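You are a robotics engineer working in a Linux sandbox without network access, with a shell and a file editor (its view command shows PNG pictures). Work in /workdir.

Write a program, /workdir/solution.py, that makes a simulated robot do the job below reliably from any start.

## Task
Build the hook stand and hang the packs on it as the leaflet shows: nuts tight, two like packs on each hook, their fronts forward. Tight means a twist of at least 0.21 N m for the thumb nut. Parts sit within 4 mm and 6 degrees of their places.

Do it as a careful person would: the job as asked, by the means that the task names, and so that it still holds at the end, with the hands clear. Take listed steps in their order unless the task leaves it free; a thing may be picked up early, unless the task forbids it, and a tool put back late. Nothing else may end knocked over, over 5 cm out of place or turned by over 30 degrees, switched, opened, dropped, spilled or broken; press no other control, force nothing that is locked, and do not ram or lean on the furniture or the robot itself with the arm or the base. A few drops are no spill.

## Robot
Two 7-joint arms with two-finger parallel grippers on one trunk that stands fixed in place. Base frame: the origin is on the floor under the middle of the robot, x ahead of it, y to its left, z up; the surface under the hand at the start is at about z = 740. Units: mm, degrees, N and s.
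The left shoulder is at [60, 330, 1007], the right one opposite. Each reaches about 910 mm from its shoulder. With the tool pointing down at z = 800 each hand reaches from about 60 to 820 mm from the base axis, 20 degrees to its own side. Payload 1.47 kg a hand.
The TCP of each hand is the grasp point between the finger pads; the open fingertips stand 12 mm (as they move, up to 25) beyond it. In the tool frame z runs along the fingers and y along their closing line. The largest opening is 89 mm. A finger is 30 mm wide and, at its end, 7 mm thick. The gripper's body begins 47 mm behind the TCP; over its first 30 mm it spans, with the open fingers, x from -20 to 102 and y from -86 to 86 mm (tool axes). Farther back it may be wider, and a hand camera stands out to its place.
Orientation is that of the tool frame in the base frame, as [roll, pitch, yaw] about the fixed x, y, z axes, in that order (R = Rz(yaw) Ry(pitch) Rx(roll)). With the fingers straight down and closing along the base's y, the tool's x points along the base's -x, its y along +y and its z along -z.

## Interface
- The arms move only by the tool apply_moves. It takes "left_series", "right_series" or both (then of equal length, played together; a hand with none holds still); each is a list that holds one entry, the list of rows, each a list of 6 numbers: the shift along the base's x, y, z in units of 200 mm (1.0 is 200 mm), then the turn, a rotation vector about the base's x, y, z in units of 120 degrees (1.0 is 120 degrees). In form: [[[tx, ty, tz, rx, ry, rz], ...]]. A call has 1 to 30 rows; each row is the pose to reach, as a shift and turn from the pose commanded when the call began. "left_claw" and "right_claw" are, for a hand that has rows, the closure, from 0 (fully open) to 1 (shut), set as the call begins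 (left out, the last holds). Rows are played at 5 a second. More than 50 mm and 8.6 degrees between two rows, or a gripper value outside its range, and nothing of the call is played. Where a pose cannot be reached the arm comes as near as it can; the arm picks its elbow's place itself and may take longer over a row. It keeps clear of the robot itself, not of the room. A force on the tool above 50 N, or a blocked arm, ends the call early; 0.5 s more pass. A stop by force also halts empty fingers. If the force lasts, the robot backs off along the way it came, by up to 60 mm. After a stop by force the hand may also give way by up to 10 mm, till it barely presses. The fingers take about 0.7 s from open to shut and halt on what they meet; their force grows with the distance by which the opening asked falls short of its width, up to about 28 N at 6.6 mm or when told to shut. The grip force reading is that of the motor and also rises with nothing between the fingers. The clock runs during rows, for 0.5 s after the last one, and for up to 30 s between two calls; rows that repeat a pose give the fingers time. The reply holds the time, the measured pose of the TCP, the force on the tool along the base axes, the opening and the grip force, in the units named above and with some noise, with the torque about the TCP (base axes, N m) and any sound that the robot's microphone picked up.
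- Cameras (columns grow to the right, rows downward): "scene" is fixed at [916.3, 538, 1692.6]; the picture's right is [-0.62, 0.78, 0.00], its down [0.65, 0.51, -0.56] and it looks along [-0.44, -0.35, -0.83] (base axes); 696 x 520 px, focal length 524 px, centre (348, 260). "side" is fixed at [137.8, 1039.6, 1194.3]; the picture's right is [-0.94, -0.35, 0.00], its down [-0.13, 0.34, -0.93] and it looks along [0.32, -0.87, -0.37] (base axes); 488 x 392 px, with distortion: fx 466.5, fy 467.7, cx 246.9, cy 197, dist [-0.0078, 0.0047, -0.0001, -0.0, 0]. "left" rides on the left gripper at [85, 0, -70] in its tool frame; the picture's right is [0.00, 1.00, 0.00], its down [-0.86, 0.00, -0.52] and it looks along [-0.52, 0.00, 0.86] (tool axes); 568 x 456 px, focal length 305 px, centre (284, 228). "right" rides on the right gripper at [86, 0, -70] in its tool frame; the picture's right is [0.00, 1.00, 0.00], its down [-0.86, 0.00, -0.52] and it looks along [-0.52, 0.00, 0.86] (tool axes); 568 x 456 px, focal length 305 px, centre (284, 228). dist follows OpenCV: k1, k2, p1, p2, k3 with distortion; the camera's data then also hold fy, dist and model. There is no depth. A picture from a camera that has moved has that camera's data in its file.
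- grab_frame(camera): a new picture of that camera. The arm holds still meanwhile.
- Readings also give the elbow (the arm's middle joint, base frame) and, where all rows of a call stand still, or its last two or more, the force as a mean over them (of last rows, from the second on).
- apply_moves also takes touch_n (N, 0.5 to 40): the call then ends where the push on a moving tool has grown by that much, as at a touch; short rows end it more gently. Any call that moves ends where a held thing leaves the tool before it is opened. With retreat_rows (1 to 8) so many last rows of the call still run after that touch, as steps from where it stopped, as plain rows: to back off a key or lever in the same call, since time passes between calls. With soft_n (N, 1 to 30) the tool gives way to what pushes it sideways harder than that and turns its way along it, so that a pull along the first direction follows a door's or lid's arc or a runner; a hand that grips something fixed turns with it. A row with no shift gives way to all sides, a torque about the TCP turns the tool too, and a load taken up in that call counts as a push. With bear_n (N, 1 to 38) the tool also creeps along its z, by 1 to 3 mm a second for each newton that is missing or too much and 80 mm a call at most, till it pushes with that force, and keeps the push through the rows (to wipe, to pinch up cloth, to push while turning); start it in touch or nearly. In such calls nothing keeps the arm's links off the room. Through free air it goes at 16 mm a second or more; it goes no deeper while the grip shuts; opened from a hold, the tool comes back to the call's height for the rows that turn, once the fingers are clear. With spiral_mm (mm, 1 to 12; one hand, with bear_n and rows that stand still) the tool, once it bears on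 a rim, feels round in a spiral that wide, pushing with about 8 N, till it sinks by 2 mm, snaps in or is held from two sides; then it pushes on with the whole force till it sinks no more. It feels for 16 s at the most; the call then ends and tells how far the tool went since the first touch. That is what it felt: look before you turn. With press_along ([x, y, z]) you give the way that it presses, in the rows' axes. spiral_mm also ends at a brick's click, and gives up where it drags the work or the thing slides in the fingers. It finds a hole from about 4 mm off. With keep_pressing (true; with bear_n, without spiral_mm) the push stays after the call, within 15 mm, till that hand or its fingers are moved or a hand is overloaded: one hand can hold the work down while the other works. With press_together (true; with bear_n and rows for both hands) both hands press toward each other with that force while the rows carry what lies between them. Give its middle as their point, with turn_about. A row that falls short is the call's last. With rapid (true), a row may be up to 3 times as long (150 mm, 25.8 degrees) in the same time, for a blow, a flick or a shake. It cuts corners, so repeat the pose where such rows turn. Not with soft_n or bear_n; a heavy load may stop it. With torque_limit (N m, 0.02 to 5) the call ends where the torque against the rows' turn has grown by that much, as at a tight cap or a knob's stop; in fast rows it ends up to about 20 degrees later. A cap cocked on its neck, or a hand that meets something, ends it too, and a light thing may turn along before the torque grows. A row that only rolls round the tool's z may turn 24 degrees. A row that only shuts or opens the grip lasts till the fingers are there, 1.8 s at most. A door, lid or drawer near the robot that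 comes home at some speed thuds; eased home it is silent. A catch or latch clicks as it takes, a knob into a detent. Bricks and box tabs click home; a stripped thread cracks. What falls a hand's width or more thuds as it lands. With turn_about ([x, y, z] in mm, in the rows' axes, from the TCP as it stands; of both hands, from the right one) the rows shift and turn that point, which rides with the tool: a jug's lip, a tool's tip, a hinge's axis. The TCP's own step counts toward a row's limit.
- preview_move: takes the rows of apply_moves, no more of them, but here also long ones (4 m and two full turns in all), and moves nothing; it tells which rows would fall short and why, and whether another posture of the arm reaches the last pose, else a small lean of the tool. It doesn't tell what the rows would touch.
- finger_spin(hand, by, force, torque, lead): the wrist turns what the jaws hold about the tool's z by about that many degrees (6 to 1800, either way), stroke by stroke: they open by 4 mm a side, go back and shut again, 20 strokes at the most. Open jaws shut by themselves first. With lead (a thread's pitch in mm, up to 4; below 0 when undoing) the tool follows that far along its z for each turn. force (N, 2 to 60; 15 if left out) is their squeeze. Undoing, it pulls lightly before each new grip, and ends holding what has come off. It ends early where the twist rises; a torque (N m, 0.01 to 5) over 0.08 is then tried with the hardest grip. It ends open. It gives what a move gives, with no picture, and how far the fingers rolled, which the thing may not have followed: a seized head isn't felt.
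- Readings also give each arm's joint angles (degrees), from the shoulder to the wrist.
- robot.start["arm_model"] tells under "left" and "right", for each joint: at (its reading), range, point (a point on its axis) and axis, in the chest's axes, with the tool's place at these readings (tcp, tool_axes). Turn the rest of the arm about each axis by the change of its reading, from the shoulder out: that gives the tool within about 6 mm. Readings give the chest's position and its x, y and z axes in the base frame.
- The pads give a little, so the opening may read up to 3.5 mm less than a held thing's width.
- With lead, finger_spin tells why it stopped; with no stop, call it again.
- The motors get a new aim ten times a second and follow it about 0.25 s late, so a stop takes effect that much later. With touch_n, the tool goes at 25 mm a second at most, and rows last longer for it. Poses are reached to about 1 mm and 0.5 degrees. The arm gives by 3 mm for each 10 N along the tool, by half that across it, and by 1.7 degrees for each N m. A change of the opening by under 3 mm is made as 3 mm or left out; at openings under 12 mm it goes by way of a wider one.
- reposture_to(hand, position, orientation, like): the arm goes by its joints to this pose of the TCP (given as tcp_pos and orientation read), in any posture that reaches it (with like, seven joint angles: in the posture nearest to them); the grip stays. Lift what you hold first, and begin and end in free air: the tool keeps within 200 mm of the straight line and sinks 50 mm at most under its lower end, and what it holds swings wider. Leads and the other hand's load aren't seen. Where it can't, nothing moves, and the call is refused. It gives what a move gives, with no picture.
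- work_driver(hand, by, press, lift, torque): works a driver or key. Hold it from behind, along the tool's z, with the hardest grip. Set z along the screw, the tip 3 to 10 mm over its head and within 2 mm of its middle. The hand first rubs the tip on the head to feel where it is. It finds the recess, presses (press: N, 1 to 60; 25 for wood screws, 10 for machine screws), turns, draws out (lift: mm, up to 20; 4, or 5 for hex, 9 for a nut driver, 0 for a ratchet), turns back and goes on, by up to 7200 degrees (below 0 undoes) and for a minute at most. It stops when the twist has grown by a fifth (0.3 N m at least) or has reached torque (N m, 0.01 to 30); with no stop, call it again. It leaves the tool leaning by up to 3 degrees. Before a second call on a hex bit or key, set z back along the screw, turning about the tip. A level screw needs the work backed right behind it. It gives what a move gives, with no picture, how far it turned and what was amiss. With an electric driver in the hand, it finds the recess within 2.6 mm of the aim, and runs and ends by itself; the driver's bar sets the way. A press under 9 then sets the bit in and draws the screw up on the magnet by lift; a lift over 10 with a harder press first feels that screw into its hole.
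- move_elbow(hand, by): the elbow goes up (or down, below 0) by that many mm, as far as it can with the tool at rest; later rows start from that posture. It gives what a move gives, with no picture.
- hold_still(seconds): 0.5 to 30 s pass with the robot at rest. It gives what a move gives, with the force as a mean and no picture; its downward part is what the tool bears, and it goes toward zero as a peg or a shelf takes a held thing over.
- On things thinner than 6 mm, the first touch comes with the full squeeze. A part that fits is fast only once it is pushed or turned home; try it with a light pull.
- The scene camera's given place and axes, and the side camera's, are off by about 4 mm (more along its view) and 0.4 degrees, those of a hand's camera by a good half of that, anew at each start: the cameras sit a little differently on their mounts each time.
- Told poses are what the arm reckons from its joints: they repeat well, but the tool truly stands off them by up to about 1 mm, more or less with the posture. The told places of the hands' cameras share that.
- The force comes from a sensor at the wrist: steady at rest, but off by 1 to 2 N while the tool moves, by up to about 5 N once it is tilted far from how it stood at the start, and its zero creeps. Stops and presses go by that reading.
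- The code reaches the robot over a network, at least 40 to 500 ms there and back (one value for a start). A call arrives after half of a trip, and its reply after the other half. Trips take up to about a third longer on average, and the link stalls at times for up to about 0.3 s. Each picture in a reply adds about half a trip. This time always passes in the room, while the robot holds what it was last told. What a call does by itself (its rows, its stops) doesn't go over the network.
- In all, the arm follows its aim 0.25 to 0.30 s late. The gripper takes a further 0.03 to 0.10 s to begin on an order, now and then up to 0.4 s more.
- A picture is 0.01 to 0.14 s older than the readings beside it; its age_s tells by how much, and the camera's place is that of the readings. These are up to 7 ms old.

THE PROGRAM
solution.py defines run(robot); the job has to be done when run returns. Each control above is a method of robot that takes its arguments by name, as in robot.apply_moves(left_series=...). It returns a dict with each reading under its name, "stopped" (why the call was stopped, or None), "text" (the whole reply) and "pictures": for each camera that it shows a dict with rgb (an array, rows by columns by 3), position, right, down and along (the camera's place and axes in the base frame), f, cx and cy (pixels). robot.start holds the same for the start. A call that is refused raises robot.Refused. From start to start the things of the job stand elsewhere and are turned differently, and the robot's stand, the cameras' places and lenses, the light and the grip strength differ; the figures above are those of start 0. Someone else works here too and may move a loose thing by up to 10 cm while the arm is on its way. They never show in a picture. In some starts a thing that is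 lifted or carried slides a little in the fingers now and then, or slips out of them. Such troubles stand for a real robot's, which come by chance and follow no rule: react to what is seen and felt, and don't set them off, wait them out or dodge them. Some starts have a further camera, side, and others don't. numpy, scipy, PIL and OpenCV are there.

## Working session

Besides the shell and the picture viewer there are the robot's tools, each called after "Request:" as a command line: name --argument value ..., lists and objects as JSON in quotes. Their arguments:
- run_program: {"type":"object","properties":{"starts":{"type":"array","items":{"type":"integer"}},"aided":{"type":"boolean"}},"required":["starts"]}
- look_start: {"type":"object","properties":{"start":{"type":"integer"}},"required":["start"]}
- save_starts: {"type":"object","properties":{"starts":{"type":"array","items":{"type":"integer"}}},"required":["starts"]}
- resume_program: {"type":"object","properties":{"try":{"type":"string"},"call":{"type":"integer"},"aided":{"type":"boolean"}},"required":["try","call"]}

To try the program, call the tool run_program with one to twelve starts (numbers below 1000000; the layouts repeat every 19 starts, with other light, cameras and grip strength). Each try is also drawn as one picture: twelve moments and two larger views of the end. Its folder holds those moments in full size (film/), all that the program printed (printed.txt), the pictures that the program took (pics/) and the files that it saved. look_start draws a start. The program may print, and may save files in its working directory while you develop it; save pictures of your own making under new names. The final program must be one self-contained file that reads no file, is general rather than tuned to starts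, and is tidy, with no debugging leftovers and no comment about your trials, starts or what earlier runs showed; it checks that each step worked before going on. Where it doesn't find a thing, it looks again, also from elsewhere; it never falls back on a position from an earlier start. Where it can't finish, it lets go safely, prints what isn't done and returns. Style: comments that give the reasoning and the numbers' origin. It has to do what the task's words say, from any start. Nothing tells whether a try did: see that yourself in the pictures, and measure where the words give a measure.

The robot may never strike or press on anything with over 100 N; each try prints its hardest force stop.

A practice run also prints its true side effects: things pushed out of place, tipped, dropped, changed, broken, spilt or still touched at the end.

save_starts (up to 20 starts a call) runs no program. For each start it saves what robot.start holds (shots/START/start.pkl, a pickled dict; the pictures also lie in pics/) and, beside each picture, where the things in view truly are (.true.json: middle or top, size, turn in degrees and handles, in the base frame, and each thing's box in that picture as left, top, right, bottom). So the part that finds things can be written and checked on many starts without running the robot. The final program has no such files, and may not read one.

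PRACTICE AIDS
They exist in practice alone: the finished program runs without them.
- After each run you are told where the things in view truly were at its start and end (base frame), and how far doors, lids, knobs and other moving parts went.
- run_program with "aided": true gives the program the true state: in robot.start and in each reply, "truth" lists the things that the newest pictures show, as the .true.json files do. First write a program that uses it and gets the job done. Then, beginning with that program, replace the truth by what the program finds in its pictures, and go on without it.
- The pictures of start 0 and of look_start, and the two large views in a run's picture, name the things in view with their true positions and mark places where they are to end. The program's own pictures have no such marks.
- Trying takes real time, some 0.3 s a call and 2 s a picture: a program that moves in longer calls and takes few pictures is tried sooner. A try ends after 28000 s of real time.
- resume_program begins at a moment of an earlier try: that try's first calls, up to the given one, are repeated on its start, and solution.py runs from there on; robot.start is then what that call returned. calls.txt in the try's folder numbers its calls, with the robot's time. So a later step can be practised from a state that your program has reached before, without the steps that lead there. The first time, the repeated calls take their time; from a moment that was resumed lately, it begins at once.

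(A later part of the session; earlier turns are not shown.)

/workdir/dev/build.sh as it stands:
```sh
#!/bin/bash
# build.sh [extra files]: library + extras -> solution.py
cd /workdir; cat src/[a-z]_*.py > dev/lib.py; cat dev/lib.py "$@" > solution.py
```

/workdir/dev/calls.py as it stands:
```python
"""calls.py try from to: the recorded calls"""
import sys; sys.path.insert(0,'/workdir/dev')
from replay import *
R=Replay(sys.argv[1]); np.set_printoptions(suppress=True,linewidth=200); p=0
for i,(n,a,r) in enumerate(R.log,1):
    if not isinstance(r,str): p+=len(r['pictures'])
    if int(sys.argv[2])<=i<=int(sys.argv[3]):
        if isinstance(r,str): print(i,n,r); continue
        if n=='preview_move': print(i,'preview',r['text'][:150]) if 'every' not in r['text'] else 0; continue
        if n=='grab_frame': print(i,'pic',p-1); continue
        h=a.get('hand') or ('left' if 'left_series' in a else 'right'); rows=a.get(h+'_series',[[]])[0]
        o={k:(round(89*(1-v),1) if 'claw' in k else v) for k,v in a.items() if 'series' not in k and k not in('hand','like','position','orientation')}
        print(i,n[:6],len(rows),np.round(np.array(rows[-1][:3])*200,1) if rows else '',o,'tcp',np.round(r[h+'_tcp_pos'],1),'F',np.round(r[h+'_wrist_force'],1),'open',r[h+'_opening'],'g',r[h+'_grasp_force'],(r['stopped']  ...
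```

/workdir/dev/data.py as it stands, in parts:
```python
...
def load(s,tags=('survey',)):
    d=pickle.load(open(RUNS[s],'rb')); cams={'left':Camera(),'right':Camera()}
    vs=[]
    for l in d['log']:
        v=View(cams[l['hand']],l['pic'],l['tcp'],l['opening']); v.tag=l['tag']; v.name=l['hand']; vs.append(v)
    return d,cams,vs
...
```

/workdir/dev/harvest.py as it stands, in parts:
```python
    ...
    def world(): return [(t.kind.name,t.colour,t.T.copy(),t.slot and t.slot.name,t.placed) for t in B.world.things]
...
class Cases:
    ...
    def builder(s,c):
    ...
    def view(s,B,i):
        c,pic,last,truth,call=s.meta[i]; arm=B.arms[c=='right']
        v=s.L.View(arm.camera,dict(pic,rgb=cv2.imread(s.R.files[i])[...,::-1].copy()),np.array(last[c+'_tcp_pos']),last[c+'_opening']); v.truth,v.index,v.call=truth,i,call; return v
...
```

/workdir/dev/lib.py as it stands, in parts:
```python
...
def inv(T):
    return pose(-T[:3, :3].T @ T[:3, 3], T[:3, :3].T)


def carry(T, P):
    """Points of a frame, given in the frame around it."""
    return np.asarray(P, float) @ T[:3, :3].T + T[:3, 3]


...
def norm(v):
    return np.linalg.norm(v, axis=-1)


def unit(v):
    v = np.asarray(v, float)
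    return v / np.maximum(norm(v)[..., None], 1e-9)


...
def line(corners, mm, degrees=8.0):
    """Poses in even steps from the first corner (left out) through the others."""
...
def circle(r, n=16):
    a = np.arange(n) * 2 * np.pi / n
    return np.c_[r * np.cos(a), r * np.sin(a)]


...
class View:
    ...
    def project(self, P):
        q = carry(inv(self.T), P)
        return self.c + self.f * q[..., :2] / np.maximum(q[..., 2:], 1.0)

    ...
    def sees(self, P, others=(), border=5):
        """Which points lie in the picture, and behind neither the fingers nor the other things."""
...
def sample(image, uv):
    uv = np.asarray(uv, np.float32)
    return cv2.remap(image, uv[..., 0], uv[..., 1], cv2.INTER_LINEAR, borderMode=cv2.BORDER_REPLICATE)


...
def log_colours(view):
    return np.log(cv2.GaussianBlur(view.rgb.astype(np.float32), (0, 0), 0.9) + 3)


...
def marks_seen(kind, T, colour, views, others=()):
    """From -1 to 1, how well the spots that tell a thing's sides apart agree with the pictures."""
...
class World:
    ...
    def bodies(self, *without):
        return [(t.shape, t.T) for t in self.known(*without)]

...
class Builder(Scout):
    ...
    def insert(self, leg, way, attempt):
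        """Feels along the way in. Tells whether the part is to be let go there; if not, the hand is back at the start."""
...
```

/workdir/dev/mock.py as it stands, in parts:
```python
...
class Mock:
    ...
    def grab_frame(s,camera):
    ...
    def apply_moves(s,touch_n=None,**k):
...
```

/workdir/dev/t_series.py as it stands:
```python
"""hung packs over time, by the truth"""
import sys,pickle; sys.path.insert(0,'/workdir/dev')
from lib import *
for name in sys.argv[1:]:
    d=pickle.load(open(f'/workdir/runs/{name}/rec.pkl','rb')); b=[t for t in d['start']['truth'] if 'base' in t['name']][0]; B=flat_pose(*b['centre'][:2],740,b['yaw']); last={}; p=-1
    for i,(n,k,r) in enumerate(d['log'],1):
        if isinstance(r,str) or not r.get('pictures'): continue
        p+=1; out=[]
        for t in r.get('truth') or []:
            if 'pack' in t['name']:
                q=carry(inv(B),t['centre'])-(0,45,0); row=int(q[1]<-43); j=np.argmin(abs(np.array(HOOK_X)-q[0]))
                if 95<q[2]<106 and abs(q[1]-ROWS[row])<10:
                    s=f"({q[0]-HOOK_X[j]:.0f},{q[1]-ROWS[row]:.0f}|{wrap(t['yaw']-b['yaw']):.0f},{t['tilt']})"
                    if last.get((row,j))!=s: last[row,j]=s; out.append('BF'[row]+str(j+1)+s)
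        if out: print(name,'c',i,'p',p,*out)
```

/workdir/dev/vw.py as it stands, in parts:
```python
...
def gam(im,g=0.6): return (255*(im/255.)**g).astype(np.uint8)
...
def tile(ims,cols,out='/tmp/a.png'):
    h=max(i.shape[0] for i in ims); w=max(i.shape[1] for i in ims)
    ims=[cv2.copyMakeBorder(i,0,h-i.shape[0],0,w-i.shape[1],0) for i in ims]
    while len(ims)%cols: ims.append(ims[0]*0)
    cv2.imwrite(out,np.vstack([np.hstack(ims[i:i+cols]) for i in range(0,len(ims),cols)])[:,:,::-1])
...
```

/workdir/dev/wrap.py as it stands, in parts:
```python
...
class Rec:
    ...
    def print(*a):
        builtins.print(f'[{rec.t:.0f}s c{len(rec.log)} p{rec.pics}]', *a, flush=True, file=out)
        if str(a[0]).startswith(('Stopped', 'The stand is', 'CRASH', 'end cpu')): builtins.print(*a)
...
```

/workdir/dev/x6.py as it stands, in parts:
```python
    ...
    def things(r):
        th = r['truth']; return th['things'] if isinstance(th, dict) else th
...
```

View /tmp/a.png

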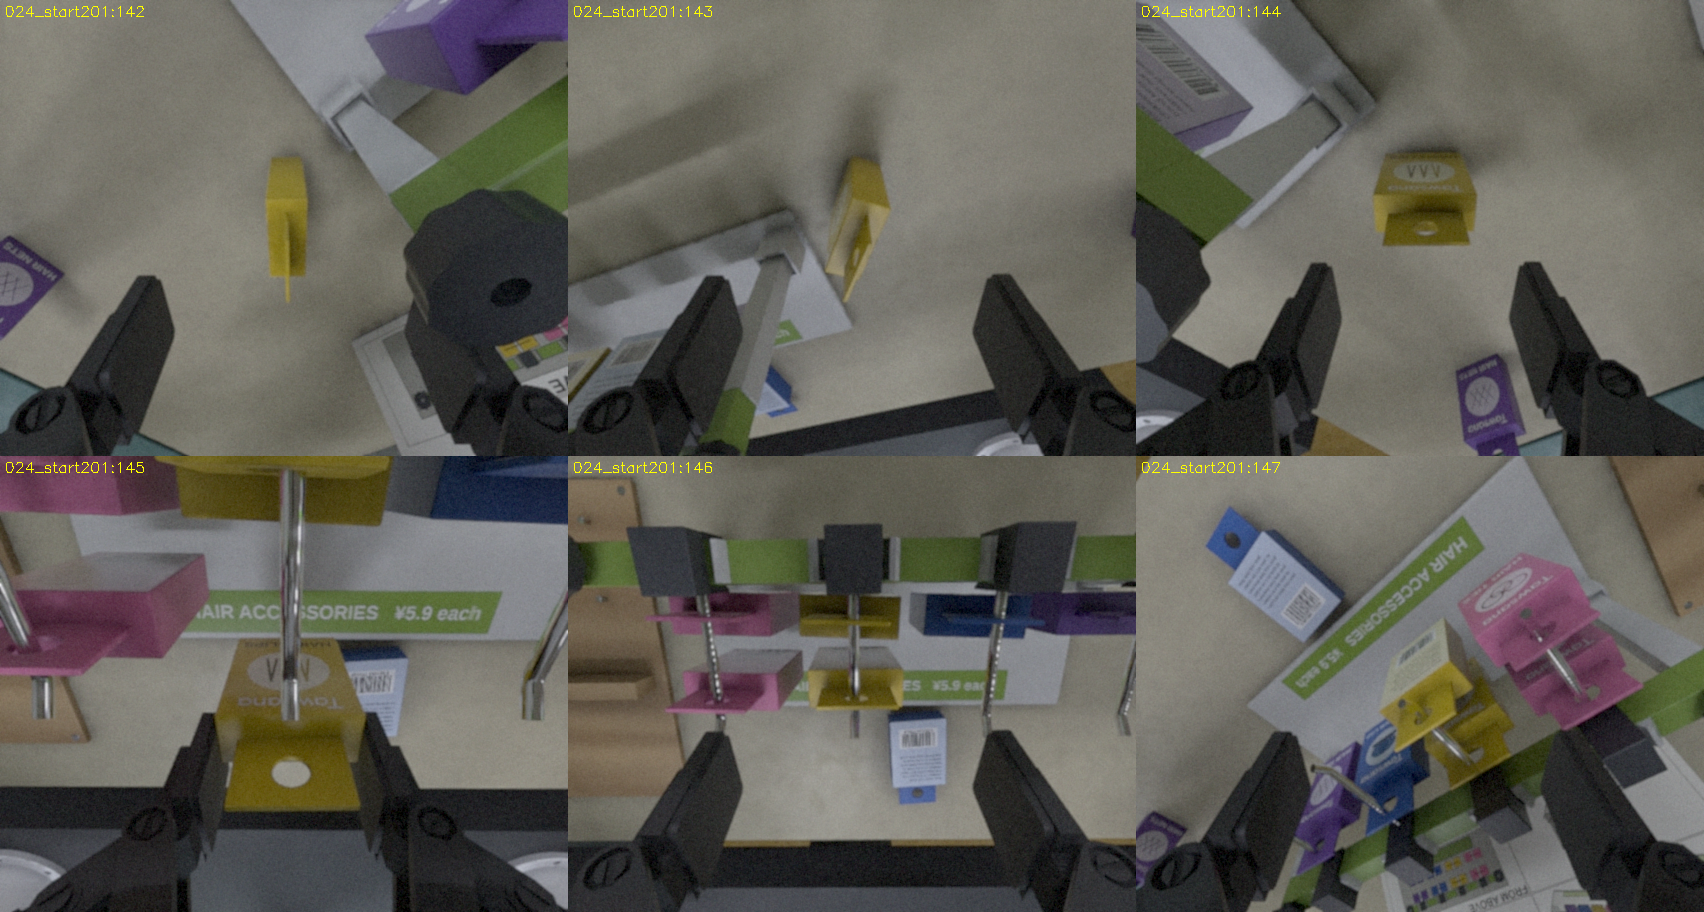

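```bash
cd /workdir && cat dev/vw.py && cat > dev/t_faces.py <<'EOF'
"""rectified pack faces from the harvested cases"""
import sys; sys.path.insert(0,'/workdir/dev')
from harvest import *
import lib as L
from lib import *
import glob,os
out=[]
xs,zs=np.arange(-25,25.1,1.0),np.arange(70,-0.1,-1.0)
for f in sorted(glob.glob('/workdir/dev/cases/*.pkl')):
    name=os.path.basename(f)[:-4]
    if name<'016': continue
    try: C=Cases(name,L)
    except Exception as e: print(name,e); continue
    n=0
    for c in C.cases:
        if c['what'] not in('locate','judge','remeasure','grip') or c['thing'] is None or c['world'][c['thing']][0]!='pack': continue
        if c['what']!='grip' and 'T' not in c: continue
        B=C.builder(c); t=B.world.things[c['thing']]
        for i in c.get('views') or [c['view']]:
            v=C.view(B,i)
            T=v.tool@inv(c.get('G1',c['G'])) if c['what']=='grip' else c['T']
            others=B.world.bodies(t)
            lc=log_colours(v)-v.camera.table
            for side in(-1,1):
                facing=unit(v.origin-carry(T,(0,11*side,35)))@T[:3,1]*side
                if facing<0.08: continue
                P=carry(T,np.array([[(x*-side,10.9*side,z) for x in xs] for z in zs]))
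                ok=v.sees(P.reshape(-1,3),others).reshape(P.shape[:2])
                uv=v.project(P)
                Q=carry(T,np.array([(x,side*y,70) for x in(-22,-10,0,10,22) for y in(4,7)]+[(x,side,z) for x in(-14,14) for z in(76,84,92)]))
                out.append(dict(name=name,what=c['what'],i=i,colour=t.colour,side=side,facing=facing,ok=ok,rgb=sample(v.rgb,uv),lc=sample(lc,uv).astype(np.float16),top=sample(lc,v.project(Q)[None])[0],topok=v.sees(Q,others),
                                old=marks_seen(t.kind,T,t.colour,[v],others),dist=norm(v.origin-T[:3,3]),slot=c.get('slot')))
                n+=1
    print(name,n,flush=True)
pickle.dump(out,open('/workdir/dev/faces.pkl','wb'))
EOF
bash dev/build.sh dev/wrap.py; time python3 dev/t_faces.py
```

```text
import cv2,numpy as np,pickle
def gam(im,g=0.6): return (255*(im/255.)**g).astype(np.uint8)
def proj(pic,P):
    d=np.asarray(P,float)-pic['position']; z=d@pic['along']
    return np.stack([pic['cx']+pic['f']*(d@pic['right'])/z,pic['cy']+pic['f']*(d@pic['down'])/z],-1)
def tile(ims,cols,out='/tmp/a.png'):
    h=max(i.shape[0] for i in ims); w=max(i.shape[1] for i in ims)
    ims=[cv2.copyMakeBorder(i,0,h-i.shape[0],0,w-i.shape[1],0) for i in ims]
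    while len(ims)%cols: ims.append(ims[0]*0)
    cv2.imwrite(out,np.vstack([np.hstack(ims[i:i+cols]) for i in range(0,len(ims),cols)])[:,:,::-1])
def crop(pic,c,half,sc,label='',g=0.55,rot=True):
    u,v=c
    M=np.array([[sc,0,-sc*(u-half)],[0,sc,-sc*(v-half)]],float)
    im=cv2.warpAffine(gam(pic['rgb'],g),M,(int(2*half*sc),int(2*half*sc)),flags=cv2.INTER_CUBIC)
    if rot: im=im[::-1,::-1].copy()
    cv2.putText(im,label,(4,16),0,.5,(255,255,0),1)
    return im
016_start1 45
016_start10 47
016_start11 15
016_start13 57
016_start15 0
016_start16 49
016_start17 51
016_start18 53
016_start2 58
016_start4 0
018_start11 99
018_start22 88
018_start26 73
018_start55 58
021_start11 51
021_start57 44
021_start58 42
021_start71 0
021_start81 44
022_start102 0
022_start105 0
022_start107 0
022_start109 0
024_start200 46
024_start201 50
024_start207 0
real	1m30.028s
user	1m24.482s
sys	0m4.619s
```

```bash
cd /workdir && cat > /tmp/f1.py <<'EOF'
import sys; sys.path.insert(0,'/workdir/dev')
from vw import *
F=pickle.load(open('/workdir/dev/faces.pkl','rb'))
rng=np.random.default_rng(0); ims=[]
for col in('pink','yellow','blue','purple'):
    for side in(-1,1):
        S=[f for f in F if f['colour']==col and f['side']==side and f['ok'].mean()>0.5]
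        S=sorted([S[i] for i in rng.choice(len(S),min(16,len(S)),replace=False)],key=lambda f:f['facing'])
        for f in S:
            im=gam(f['rgb'],.7); im[~f['ok']]//=3; im=cv2.resize(im,None,fx=2,fy=1.6)
            cv2.putText(im,f"{f['facing']:.2f} {f['old']:.1f}",(1,10),0,.4,(0,255,0),1); ims.append(im)
        ims+=[ims[-1]*0]*(16-len(S))
tile(ims,16)
EOF
python3 /tmp/f1.py
```

```text
(no output)
```

View /tmp/a.png

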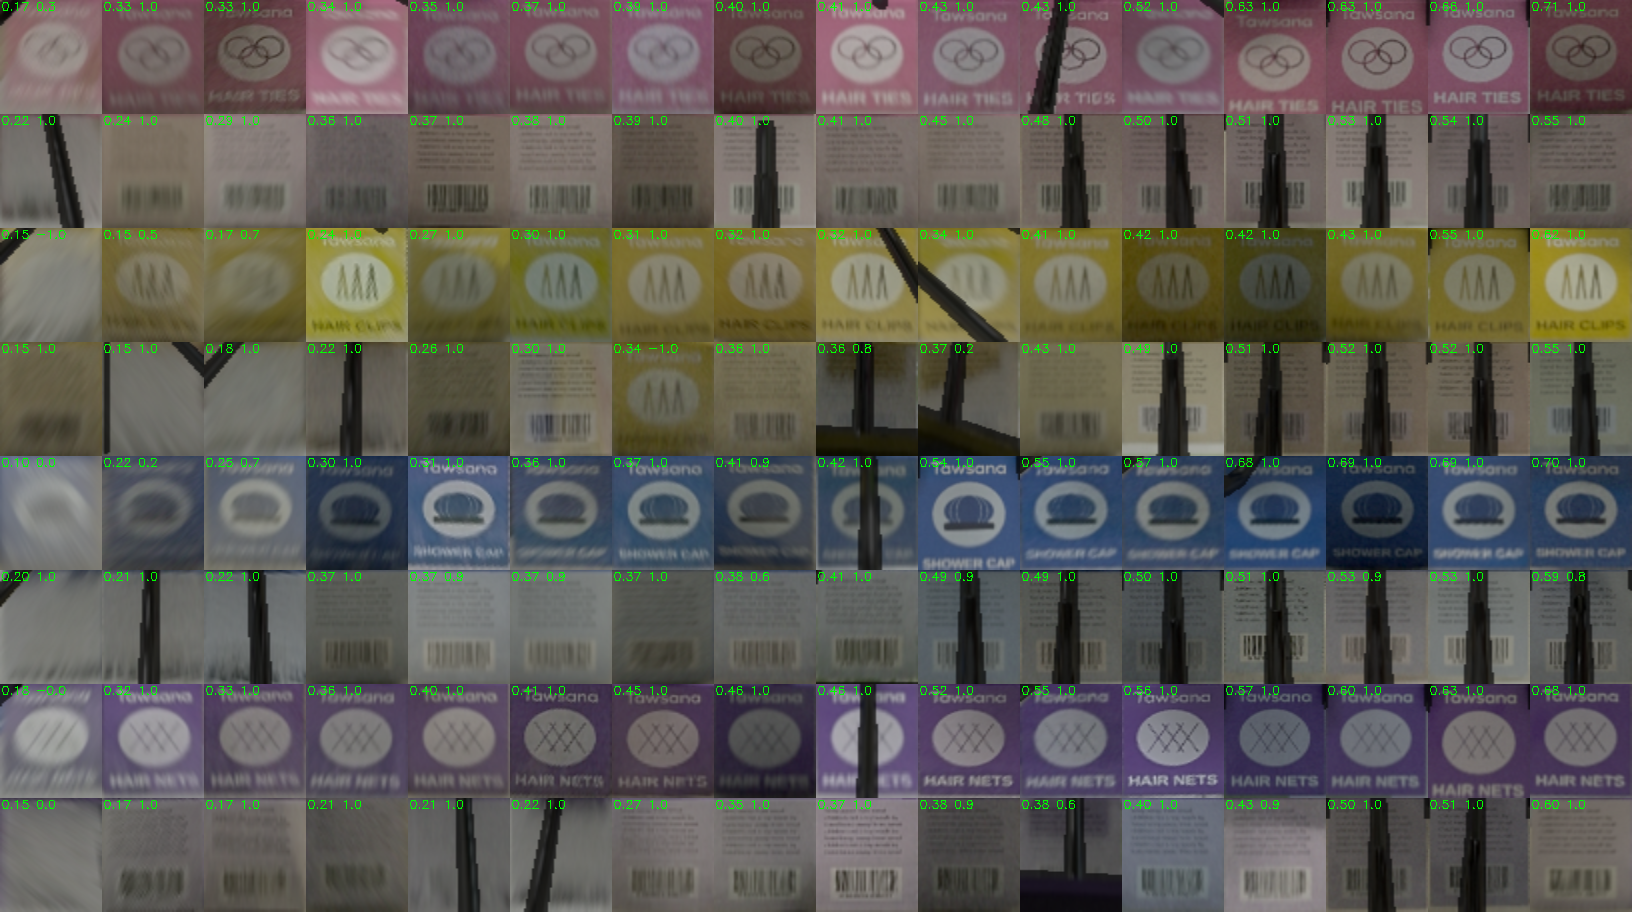

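```bash
cd /workdir && cat > /tmp/f2.py <<'EOF'
import sys; sys.path.insert(0,'/workdir/dev')
from vw import *
F=pickle.load(open('/workdir/dev/faces.pkl','rb'))
for f in F:
    if f['name']=='024_start201' and 140<f['i']<149: print(f['what'],f['i'],f['colour'],f['side'],round(f['facing'],2),round(f['ok'].mean(),2),round(f['old'],2))
print()
for lo,hi in((.08,.15),(.15,.2),(.2,.25),(.25,.3),(.3,.4),(.4,1.1)):
    for side in(-1,1):
        v=np.array([f['old'] for f in F if lo<=f['facing']<hi and f['side']==side and f['ok'].mean()>.3])
        print(lo,hi,side,len(v),np.sort(v)[:8].round(2))
print()
for f in F:
    if f['facing']>.25 and f['old']<.5 and f['ok'].mean()>.3: print(f['name'],f['what'],f['i'],f['colour'],f['side'],round(f['facing'],2),round(f['ok'].mean(),2),round(f['old'],2),f['slot'])
import collections
for what in('locate','judge','remeasure','grip'):
    v=np.array([f['facing'] for f in F if f['what']==what]); print(what,len(v),np.percentile(v,[0,5,25,50,75]).round(2))
EOF
python3 /tmp/f2.py
```

```text
judge 141 pink -1 0.39 1.0 0.98
locate 143 yellow 1 0.11 1.0 0.0
remeasure 144 yellow 1 0.34 1.0 -0.98
grip 145 yellow 1 0.46 0.77 -0.96
judge 146 yellow 1 0.21 0.81 0.97
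judge 147 yellow -1 0.31 1.0 -0.98
remeasure 148 blue 1 0.54 1.0 0.38

0.08 0.15 -1 19 [-0.96  0.    0.    0.    0.    0.    0.    0.  ]
0.08 0.15 1 30 [0. 0. 0. 0. 0. 0. 0. 0.]
0.15 0.2 -1 44 [-0.93 -0.84 -0.52 -0.1  -0.02  0.02  0.07  0.1 ]
0.15 0.2 1 29 [0.79 0.95 0.96 0.96 0.96 0.96 0.96 0.96]
0.2 0.25 -1 19 [0.16 0.23 0.57 0.65 0.69 0.84 0.86 0.87]
0.2 0.25 1 104 [0.67 0.72 0.92 0.92 0.94 0.94 0.96 0.96]
0.25 0.3 -1 26 [0.05 0.3  0.44 0.56 0.8  0.83 0.83 0.89]
0.25 0.3 1 20 [-0.14  0.85  0.86  0.97  0.98  0.98  0.98  0.98]
0.3 0.4 -1 94 [-0.98 -0.44  0.36  0.8   0.85  0.92  0.93  0.96]
0.3 0.4 1 156 [-0.98 -0.95 -0.88 -0.65 -0.63 -0.55 -0.35 -0.34]
0.4 1.1 -1 247 [-0.49  0.92  0.95  0.97  0.98  0.98  0.98  0.99]
0.4 1.1 1 176 [-0.96  0.08  0.23  0.35  0.38  0.67  0.68  0.71]

016_start10 remeasure 152 purple 1 0.37 0.56 0.24 None
016_start10 remeasure 155 purple 1 0.37 0.6 0.43 None
016_start13 locate 191 blue 1 0.42 1.0 0.23 None
016_start13 remeasure 193 blue 1 0.39 1.0 0.31 None
016_start13 remeasure 203 purple 1 0.39 0.34 -0.88 None
016_start13 remeasure 206 purple 1 0.39 0.41 -0.55 None
016_start16 judge 166 pink -1 0.32 0.77 0.36 back pink pack
016_start16 judge 173 blue 1 0.29 0.83 -0.14 back blue pack
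016_start17 judge 163 yellow -1 0.29 0.97 0.05 front yellow pack
016_start17 judge 165 yellow 1 0.38 0.83 0.33 back yellow pack
016_start18 judge 163 yellow 1 0.33 0.75 0.36 back yellow pack
016_start2 remeasure 156 blue 1 0.38 0.5 -0.04 None
016_start2 remeasure 159 blue 1 0.38 0.51 0.11 None
016_start2 remeasure 168 purple 1 0.38 0.45 -0.13 None
018_start11 locate 141 blue 1 0.39 1.0 0.3 None
018_start11 locate 142 blue -1 0.26 1.0 0.3 None
018_start11 remeasure 157 purple 1 0.39 0.39 -0.95 None
018_start11 judge 203 yellow -1 0.32 0.87 -0.44 back yellow pack
018_start11 remeasure 213 pink 1 0.39 0.72 0.04 None
018_start11 remeasure 216 yellow 1 0.37 0.58 0.16 None
018_start11 remeasure 219 blue 1 0.39 0.54 0.02 None
018_start22 grip 115 blue -1 0.57 0.98 -0.49 None
018_start22 remeasure 164 blue 1 0.36 0.48 -0.63 None
018_start22 remeasure 181 purple 1 0.37 0.53 0.07 None
018_start26 locate 136 blue 1 0.39 1.0 0.45 None
018_start26 remeasure 138 blue 1 0.37 1.0 0.45 None
018_start26 remeasure 146 blue 1 0.37 0.51 -0.65 None
018_start26 remeasure 153 blue 1 0.37 0.62 -0.35 None
018_start26 judge 154 blue 1 0.35 0.73 -0.34 front blue pack
018_start26 locate 169 purple -1 0.29 1.0 0.44 None
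018_start55 remeasure 160 purple 1 0.37 0.53 0.45 None
024_start201 locate 118 blue 1 0.87 1.0 0.08 None
024_start201 locate 119 blue 1 0.62 1.0 0.35 None
024_start201 remeasure 144 yellow 1 0.34 1.0 -0.98 None
024_start201 grip 145 yellow 1 0.46 0.77 -0.96 None
024_start201 judge 147 yellow -1 0.31 1.0 -0.98 front yellow pack
024_start201 remeasure 148 blue 1 0.54 1.0 0.38 None
locate 272 [0.09 0.11 0.24 0.37 0.43]
judge 367 [0.1  0.15 0.21 0.31 0.43]
remeasure 176 [0.14 0.29 0.36 0.38 0.41]
grip 155 [0.1  0.39 0.49 0.51 0.55]
```

```bash
cd /workdir && cat > /tmp/f3.py <<'EOF'
import sys; sys.path.insert(0,'/workdir/dev')
from vw import *
F=pickle.load(open('/workdir/dev/faces.pkl','rb'))
ims=[]
for col in('pink','yellow','blue','purple'):
    for side in(-1,1):
        S=[f for f in F if f['colour']==col and f['side']==side and f['ok'].mean()>0.95 and f['facing']>.4 and f['old']>.8]
        m=np.median([f['lc'].astype(float)-np.median(f['lc'].astype(float),(0,1)).mean() for f in S],0)
        im=np.uint8(np.clip(110*np.exp(m),0,255)); im=cv2.resize(im,None,fx=4,fy=4,interpolation=cv2.INTER_NEAREST)
        for z in range(0,71,10): cv2.line(im,(0,4*z+2),(8,4*z+2),(255,0,0))
        cv2.circle(im,(102,2+4*33),4*18,(0,255,0),1)
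        ims.append(im)
for f in F:
    if f['facing']>.25 and f['old']<.4 and f['ok'].mean()>.3:
        im=gam(f['rgb'],.7); im[~f['ok']]//=2; im=cv2.resize(im,None,fx=4,fy=4); cv2.putText(im,f"{f['name'][:3]}_{f['name'][9:]} {f['i']} {f['what'][:3]} {f['side']} {f['old']:.1f}",(1,12),0,.45,(0,255,0),1); ims.append(im)
tile(ims[:32],8)
EOF
python3 /tmp/f3.py
```

```text
(no output)
```

View /tmp/a.png

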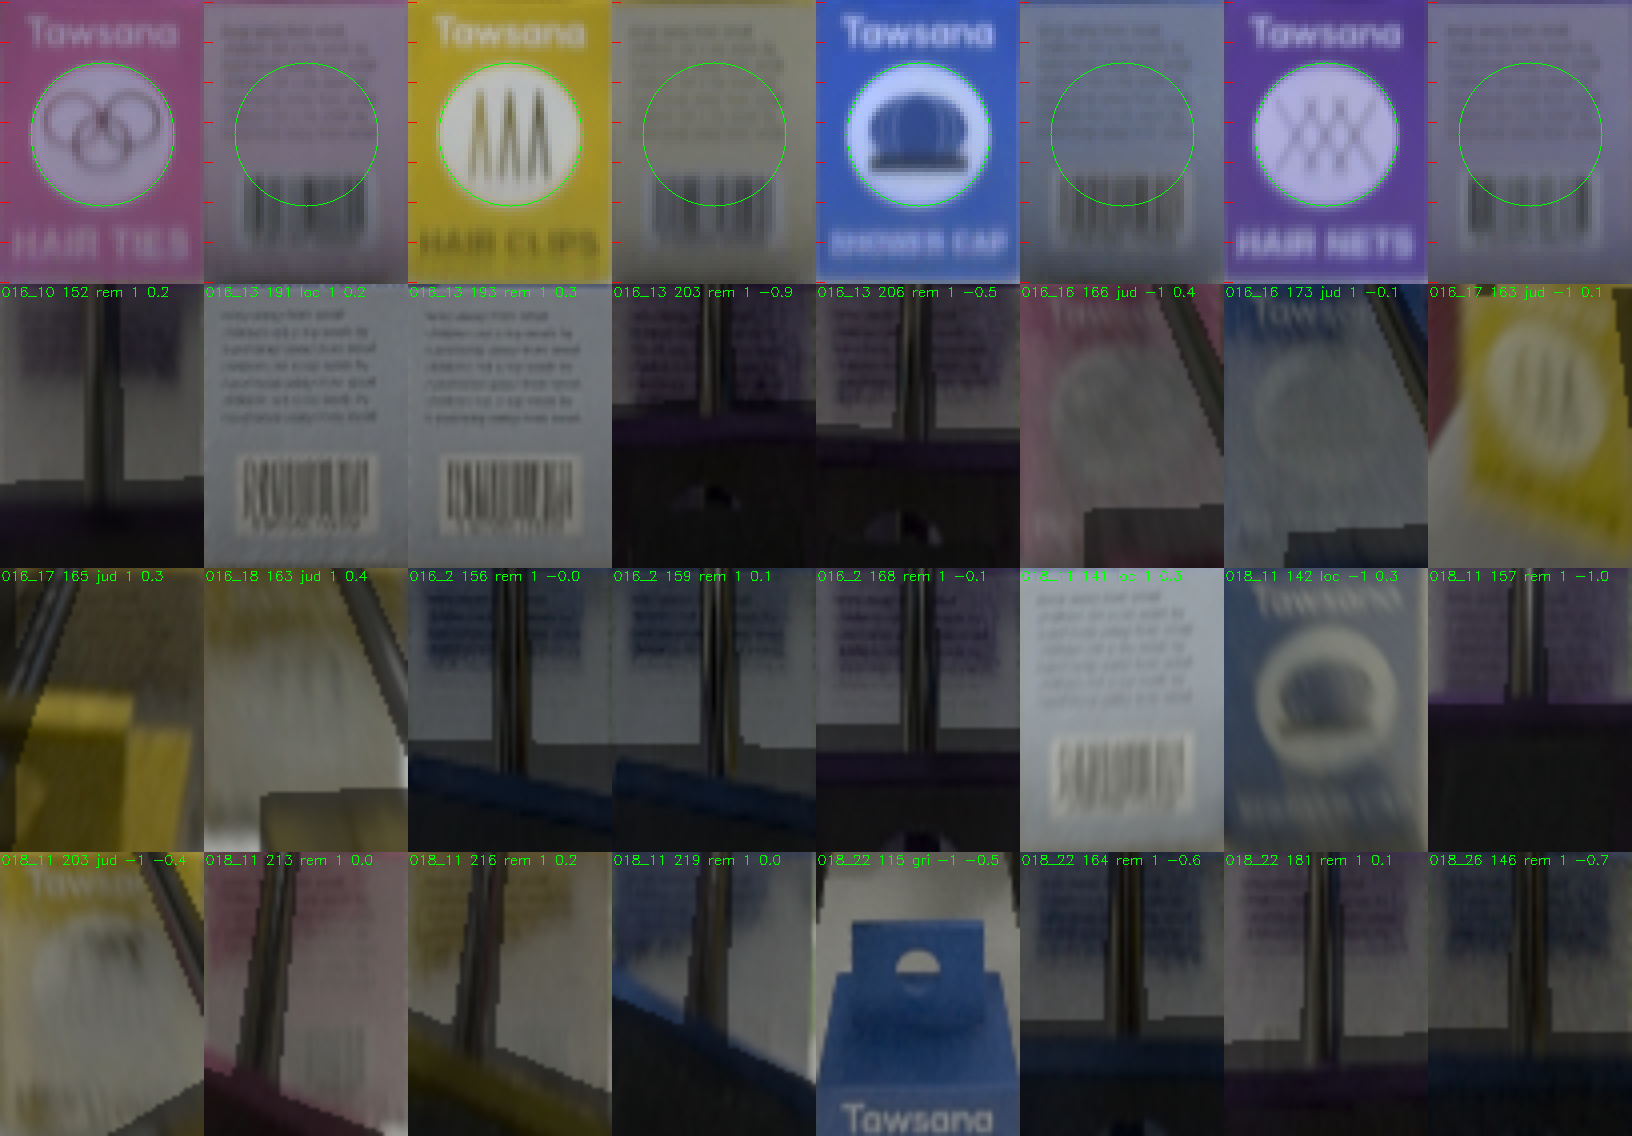

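```bash
cd /workdir && cat > /tmp/f4.py <<'EOF'
import sys; sys.path.insert(0,'/workdir/dev')
from vw import *
F=pickle.load(open('/workdir/dev/faces.pkl','rb'))
a=np.radians(np.arange(0,360,15)); ring=np.c_[np.cos(a),np.sin(a)]
def samp(im,xz): uv=np.float32(np.c_[xz[:,0]+25,70-xz[:,1]])[None]; return cv2.remap(im,uv[...,0],uv[...,1],1,borderMode=cv2.BORDER_REPLICATE)[0]
for f in F:
    lc=f['lc'].astype(np.float32); ok=f['ok'].astype(np.float32); best=-1; n=0
    for dz in(-3,0,3):
        i,o=ring*15.5+(0,37+dz),ring*20.5+(0,37+dz)
        v=(samp(ok,i)>.9)&(samp(ok,o)>.9)
        if v.sum()>=8:
            d=samp(lc,i)-samp(lc,o); best=max(best,np.median(d[v],0).max()); n=max(n,v.sum())
    f['disc'],f['n']=best,n
for lo,hi in((.08,.15),(.15,.2),(.2,.25),(.25,.3),(.3,.4),(.4,1.1)):
    for side in(-1,1):
        v=np.array([f['disc'] for f in F if lo<=f['facing']<hi and f['side']==side and f['n']>=14])
        print(lo,hi,'front' if side<0 else 'back',len(v),(np.sort(v)[:10] if side<0 else np.sort(v)[::-1][:10]).round(2),np.median(v).round(2))
for f in F:
    if f['facing']>.2 and f['n']>=14 and (f['disc']<.15 if f['side']<0 else f['disc']>.07): print(f['name'],f['what'],f['i'],f['colour'],f['side'],round(f['facing'],2),f['n'],round(f['old'],2),round(float(f['disc']),2),f['slot'])
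EOF
python3 /tmp/f4.py
```

```text
0.08 0.15 front 19 [0.05 0.11 0.12 0.14 0.15 0.16 0.18 0.19 0.19 0.19] 0.19
0.08 0.15 back 30 [0.13 0.07 0.04 0.04 0.04 0.03 0.03 0.03 0.03 0.02] 0.01
0.15 0.2 front 44 [0.05 0.14 0.14 0.16 0.17 0.18 0.19 0.21 0.22 0.22] 0.33
0.15 0.2 back 29 [0.08 0.08 0.07 0.05 0.05 0.05 0.04 0.04 0.03 0.03] 0.02
0.2 0.25 front 19 [0.2  0.24 0.26 0.27 0.3  0.3  0.33 0.33 0.35 0.37] 0.37
0.2 0.25 back 104 [0.08 0.07 0.05 0.05 0.04 0.04 0.03 0.02 0.02 0.02] 0.01
0.25 0.3 front 26 [0.29 0.3  0.31 0.32 0.32 0.33 0.41 0.42 0.45 0.47] 0.54
0.25 0.3 back 20 [0.09 0.09 0.05 0.03 0.03 0.01 0.01 0.01 0.01 0.01] 0.01
0.3 0.4 front 93 [-0.    0.09  0.1   0.38  0.39  0.4   0.41  0.41  0.41  0.41] 0.69
0.3 0.4 back 150 [0.65 0.14 0.12 0.1  0.08 0.08 0.08 0.07 0.06 0.05] 0.01
0.4 1.1 front 246 [-0.09  0.13  0.13  0.32  0.38  0.44  0.49  0.49  0.5   0.5 ] 0.96
0.4 1.1 back 176 [0.78 0.09 0.08 0.06 0.05 0.04 0.03 0.03 0.03 0.03] 0.01
016_start16 judge 166 pink -1 0.32 21 0.36 0.09 back pink pack
016_start16 judge 173 blue 1 0.29 24 -0.14 0.09 back blue pack
016_start18 judge 159 yellow 1 0.31 24 0.96 0.12 back yellow pack
016_start18 judge 163 yellow 1 0.33 20 0.36 0.1 back yellow pack
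016_start2 remeasure 159 blue 1 0.38 15 0.11 0.08 None
016_start2 judge 185 yellow 1 0.28 24 0.85 0.09 back yellow pack
018_start11 judge 186 blue 1 0.21 17 0.92 0.08 front blue pack
018_start11 judge 186 blue 1 0.21 17 0.94 0.07 front blue pack
018_start11 judge 203 yellow -1 0.32 24 -0.44 0.1 back yellow pack
018_start11 remeasure 219 blue 1 0.39 15 0.02 0.14 None
018_start22 grip 115 blue -1 0.57 24 -0.49 -0.09 None
018_start22 remeasure 164 blue 1 0.36 14 -0.63 0.08 None
018_start26 remeasure 146 blue 1 0.37 14 -0.65 0.07 None
018_start26 remeasure 166 purple 1 0.43 24 0.91 0.08 None
021_start11 grip 127 pink -1 0.6 24 0.99 0.13 None
021_start11 grip 128 pink -1 0.6 24 0.99 0.13 None
021_start81 locate 105 blue 1 0.47 24 0.73 0.09 None
021_start81 remeasure 106 blue 1 0.38 24 0.82 0.08 None
024_start201 remeasure 144 yellow 1 0.34 24 -0.98 0.65 None
024_start201 grip 145 yellow 1 0.46 18 -0.96 0.78 None
024_start201 judge 147 yellow -1 0.31 24 -0.98 -0.0 front yellow pack
```

```bash
cd /workdir && python3 dev/t_series.py 024_start200 024_start203 024_start205 | cut -c1-150; python3 - <<'EOF'
import pickle
d=pickle.load(open('/workdir/runs/024_start200/rec.pkl','rb'))
import collections
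print(collections.Counter((n,'truth' in r,len(r['pictures'])) for n,k,r in d['log'] if not isinstance(r,str)))
print([t for t in d['log'][-8][2].get('truth',[]) if 'pack' in t['name']][:1])
EOF
```

```text
024_start200 c 449 p 99 B1(0,0|0,1)
024_start200 c 486 p 108 B1(-1,1|-2,2) B2(-1,1|0,1)
024_start200 c 523 p 117 B3(0,1|-1,1)
024_start200 c 555 p 124 B3(1,0|0,2) B4(-2,0|0,1)
024_start200 c 584 p 130 F1(-1,0|0,1)
024_start200 c 612 p 136 F1(-2,1|-6,3) B2(-1,2|0,1) F2(-1,0|0,1)
024_start200 c 639 p 142 F1(-2,1|-6,4) B2(-1,1|0,1) F2(-2,1|-2,3) F3(0,0|-1,1)
024_start200 c 666 p 148 F3(-1,0|-1,3) B3(0,0|0,2) F4(-2,1|0,1)
024_start203 c 665 p 150 B1(2,-1|0,1)
024_start203 c 718 p 160 B1(1,-1|-3,3) B2(-0,-1|0,1)
024_start203 c 746 p 166 B2(-1,-1|-1,2) B3(1,-0|1,1)
024_start203 c 777 p 172 B2(-1,-1|-1,3) B3(-0,1|-2,1) B4(-0,-1|0,1)
024_start203 c 804 p 178 F1(1,0|0,1) B3(1,1|-2,2)
024_start203 c 838 p 187 B1(1,0|-3,3) B4(-0,-0|0,1)
024_start203 c 849 p 189 B1(1,-1|-3,3) F2(-1,-1|0,1) B4(-0,-1|0,1)
024_start203 c 882 p 197 F2(-1,-1|0,2) F3(1,-0|1,1)
024_start203 c 909 p 203 F1(1,-1|0,1) F3(0,-0|-3,3) F4(0,-0|0,1)
024_start205 c 409 p 89 B1(0,0|0,0)
024_start205 c 448 p 98 B1(-2,0|-2,3) B2(0,0|0,1)
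024_start205 c 482 p 106 B1(-1,0|-2,4) B2(-1,0|-1,2) B3(0,-1|0,1)
024_start205 c 516 p 114 B3(0,0|-2,2) B4(0,-0|0,1)
024_start205 c 546 p 121 F1(-1,-1|-1,1)
024_start205 c 577 p 128 F1(-1,-1|0,2) F2(-0,2|0,1)
024_start205 c 607 p 135 F2(-1,2|-1,3) F3(0,-1|0,1) B4(0,-1|0,1)
024_start205 c 636 p 141 F3(-1,0|-1,3) F4(-0,-0|0,1)
Counter({('apply_moves', True, 0): 368, ('preview_move', True, 0): 158, ('grab_frame', True, 1): 156, ('finger_spin', True, 0): 6, ('reposture_to', True, 0): 2})
[{'name': 'hair tie pack', 'centre': [498.0, 11.0, 841.0], 'size': [52.0, 22.0, 98.0], 'yaw': -96.0, 'tilt': 4, 'foot_top_z': [790.0, 891.0]}]
```

```bash
cd /workdir && grep -n "pack" runs/024_start200/log.txt | cut -c1-150
```

```text
30:[1127s c426 p96] right pink pack [ 383. -427.  739.] -> back pink pack cost 2.4 tilts 0 1 G [ 0. -9. 82.] cpu 125
32:[1184s c452 p101] The back pink pack sits 0.8 mm and 0.9 degrees off its place.
34:[1212s c464 p105] right yellow pack [ 619. -368.  740.] -> back yellow pack cost 3.3 tilts 0 1 G [ 0. -9. 82.] cpu 149
36:[1273s c489 p110] The back yellow pack sits 1.7 mm and 0.8 degrees off its place.
38:[1294s c501 p114] right blue pack [ 412. -519.  740.] -> back blue pack cost 2.1 tilts 0 1 G [ 0. -9. 82.] cpu 160
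40:[1349s c526 p119] The back blue pack sits 1.1 mm and 0.9 degrees off its place.
41:[1359s c532 p121] right purple pack [ 661. -480.  738.] -> back purple pack cost 2.8 tilts 0 1 G [ 0. -9. 82.] cpu 167
43:[1419s c558 p126] The back purple pack sits 1.2 mm and 0.5 degrees off its place.
44:[1428s c564 p128] right pink pack [ 589. -469.  740.] -> front pink pack cost 1.9 tilts 0 1 G [ 0. -5. 77.] cpu 172
45:[1481s c587 p132] The front pink pack sits 0.9 mm and 0.4 degrees off its place.
46:[1496s c593 p134] right yellow pack [ 627. -263.  740.] -> front yellow pack cost 17.2 tilts 37 39 G [  0. -20.  78.] cpu 189
47:[1555s c615 p138] The front yellow pack sits 0.9 mm and 1.1 degrees off its place.
48:[1565s c621 p140] right blue pack [ 523. -564.  740.] -> front blue pack cost 3.0 tilts 0 1 G [ 0. -5. 82.] cpu 195
49:[1611s c642 p144] The front blue pack sits 0.8 mm and 0.5 degrees off its place.
50:[1620s c648 p146] right purple pack [ 413. -626.  739.] -> front purple pack cost 3.2 tilts 1 1 G [ 0. -5. 82.] cpu 200
51:[1665s c669 p150] The front purple pack sits 1.0 mm and 0.9 degrees off its place.
52:[1696s c688 p156] The front pink pack sits 1.1 mm and 6.0 degrees off its place.
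53:[1696s c688 p156]    examine pink pack: moved 0.5 mm 6 deg, up [0.06 0.01 1.  ]
54:[1704s c690 p156] The stand is built and all packs hang on it.
```

```bash
cd /workdir && python3 dev/calls.py 024_start205 432 452; grep -n "pack" runs/024_start205/log.txt | cut -c1-150 | head -8; sed -n 1,5p runs/024_start205/calls.txt; grep -c . runs/024_start205/calls.txt; cat dev/replay.py
```

```text
432 apply_ 7 [ 0.  0. 42.] {'touch_n': 8} tcp [ 590.6 -196.   863.7] F [-0.5  0.5  0.4] open 51.2 g 13.4  
434 apply_ 30 [-166.3   57.1  126.8] {} tcp [ 424.2 -138.7  990.3] F [-0.5  0.6  0.8] open 51.2 g 14.3  
435 apply_ 18 [ -47.4   94.7 -104.9] {} tcp [375.8 -44.3 885.4] F [-0.5  0.5  0.9] open 51.2 g 13.9  
436 pic 96
437 apply_ 9 [ 0.1 20.  24.9] {'touch_n': 5} tcp [377.3 -23.6 910.6] F [-0.5  0.6  0.9] open 51.2 g 13.5  
438 pic 97
439 apply_ 9 [ -0.1 -20.  -24.9] {'touch_n': 5} tcp [376.9 -44.2 885.5] F [-0.6  0.4  0.7] open 51.2 g 13.9  
440 apply_ 30 [79.4  0.3 -7.1] {'touch_n': 2.5} tcp [456.3 -43.7 877.9] F [-0.5  0.5  0.9] open 51.2 g 14.4  
441 apply_ 3 [ 0.   0.  -3.5] {'touch_n': 2.5} tcp [456.1 -43.6 875. ] F [-0.6  0.5  1. ] open 51.2 g 13.9  
442 apply_ 2 [0. 0. 0.] {'right_claw': 56.3} tcp [456.2 -43.5 875.1] F [-0.6  0.6  1.2] open 56.5 g 0.0  
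443 apply_ 5 [-0.3  0.1 15. ] {} tcp [455.9 -43.8 889.8] F [-0.5  0.5  1. ] open 56.5 g 0.1  
444 apply_ 4 [-0.9  0.1 40. ] {} tcp [454.9 -43.1 930.3] F [-0.6  0.5  1. ] open 56.5 g 0.0  
445 apply_ 2 [0. 0. 0.] {'right_claw': 89.0} tcp [454.9 -43.  930.3] F [-0.5  0.4  1.1] open 88.4 g 0.1  
447 apply_ 4 [-31.9  -0.4  -5.5] {} tcp [422.2 -43.6 924.3] F [-0.6  0.5  0.9] open 88.4 g 0.1  
448 pic 98
450 apply_ 8 [42.1  1.3 58.1] {} tcp [465.3 -42.5 982.6] F [-0.6  0.6  0.5] open 88.4 g 0.1  
451 pic 99
28:[1062s c385 p86] right pink pack [ 511. -348.  740.] -> back pink pack cost 2.8 tilts 0 1 G [ 0. -9. 82.] cpu 102
30:[1135s c413 p91] The back pink pack sits 0.4 mm and 0.7 degrees off its place.
32:[1161s c425 p95] right yellow pack [ 583. -201.  740.] -> back yellow pack cost 3.3 tilts 0 1 G [ 0. -9. 82.] cpu 121
34:[1223s c451 p100] The back yellow pack sits 0.4 mm and 0.3 degrees off its place.
36:[1244s c463 p104] right blue pack [ 449. -505.  740.] -> back blue pack cost 2.2 tilts 0 1 G [ 0. -9. 82.] cpu 132
37:[1295s c485 p108] The back blue pack sits 0.7 mm and 0.7 degrees off its place.
39:[1314s c497 p112] right purple pack [ 300. -464.  740.] -> back purple pack cost 2.4 tilts 0 1 G [ 0. -9. 82.] cpu 138
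40:[1362s c519 p116] The back purple pack sits 0.5 mm and 0.6 degrees off its place.
1 1.2 s apply_moves
2 2.6 s apply_moves
3 5.1 s reposture_to
4 8.5 s reposture_to
5 9.0 s preview_move
654
"""replay a recorded try offline: B,R=replay('012_start3',call) stops before that call and returns the Builder; own=True uses the try's own code"""
import os; os.environ['OMP_NUM_THREADS']=os.environ['OPENBLAS_NUM_THREADS']='1'
import sys,pickle,glob,types,json; sys.path.insert(0,'/workdir/dev')
import numpy as np, cv2
from vw import gam,tile
class Halt(BaseException): pass
class Refused(Exception): pass
class Replay:
    Refused=Refused
    def __init__(s,name,until=10**9):
        s.dir=f'/workdir/runs/{name}'; d=pickle.load(open(s.dir+'/rec.pkl','rb')); s.start,s.log=d['start'],d['log']; s.i=0; s.until=until; s.p=0; s.warned=False
        s.files=sorted((f for f in glob.glob(s.dir+'/pics/*.png') if not os.path.basename(f).startswith('000')),key=lambda f:int(os.path.basename(f).split('_')[0]))
    def __getattr__(s,name):
        def f(**k):
            if s.i>=min(s.until,len(s.log)): raise Halt
            n,a,r=s.log[s.i]; s.i+=1
            if n!=name: print('diverged at',s.i,n,name); raise Halt
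            if isinstance(r,str): raise Refused(r)
            r=dict(r); r['pictures']={c:dict(p) for c,p in r['pictures'].items()}
            for c,p in r['pictures'].items(): p['rgb']=cv2.imread(s.files[s.p])[...,::-1].copy(); s.p+=1
            return r
        return f
def module(name):
    whole=open(f'/workdir/runs/{name}/solution.py').read(); src=whole.split('# ==== development wrapper')[0]
    if '# ==== stress' in whole: src+=whole[whole.index('# ==== stress'):]
    m=types.ModuleType('old'); exec(compile(src,f'/workdir/runs/{name}/solution.py','exec'),m.__dict__); return m
def replay(name,until,m=None):
    m=m or module(name); R=Replay(name,until); B=m.Builder(R); B.views=[]
    look=m.Arm.look
    def keep(self): v=look(self); B.views.append(v); return v
    m.Arm.look=keep
    try: B.prepare(); B.build()
    except Halt: pass
    except m.Trouble as t: print('Trouble',t)
    m.Arm.look=look
    return B,m
def views(name,L,mounts=None):
    """all the try's pictures as Views of the library L, with the tool readings of the moment"""
    R=Replay(name); cams={n:L.Camera() for n in ('left','right')}; last=R.start; vs=[]; p=0
    for i,(n,a,r) in enumerate(R.log):
        if isinstance(r,str): continue
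        if 'left_tcp_pos' in r: last=r
        for c,pic in r['pictures'].items():
            pic=dict(pic,rgb=cv2.imread(R.files[p])[...,::-1].copy()); p+=1
            v=L.View(cams[c],pic,np.array(last[c+'_tcp_pos']),last[c+'_opening']); v.name,v.call,v.truth=c,i+1,r.get('truth'); vs.append(v)
    return vs,cams,R
```

```bash
cd /workdir && sed -n 433,442p runs/024_start205/calls.txt; cat > solution.py <<'EOF'
import pickle, numpy as np
def run(robot):
    log=pickle.load(open('/workdir/runs/024_start205/rec.pkl','rb'))['log']
    def show(tag,r0=None):
        r=robot.grab_frame(camera='right')
        ts=[t for t in r['truth'] if 'pack' in t['name'] and t['centre'][2]>820]
        print(tag, r0 and np.round(r0['right_tcp_pos'],1), r0 and r0['right_opening'], [(t['name'][5:8],t['centre'],t['yaw'],t['tilt']) for t in ts])
    show('start')
    rows=np.array(log[439][1]['right_series'][0]); last=np.zeros(6)
    for a,b in ((0,12),(12,16),(16,20),(20,23),(23,26),(26,28),(28,30)):
        r=robot.apply_moves(right_series=[(rows[a:b]-last).tolist()],touch_n=2.5); last=rows[b-1]; show(f'in {b}',r)
    for i in (440,441):
        r=robot.apply_moves(**log[i][1]); show(f'call {i+1}',r)
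    for k in range(5):
        r=robot.apply_moves(right_series=[[[0,0,3/200,0,0,0]]*2]); show(f'up {3*k+3}',r)
    for i in (443,444,446):
        r=robot.apply_moves(**log[i][1]); show(f'call {i+1}',r)
EOF
```

```text
433 1181.9 s preview_move
434 1188.9 s apply_moves
435 1193.5 s apply_moves
436 1193.9 s grab_frame
437 1197.2 s apply_moves
438 1197.6 s grab_frame
439 1200.6 s apply_moves
440 1208.2 s apply_moves
441 1209.8 s apply_moves
442 1211.2 s apply_moves
```

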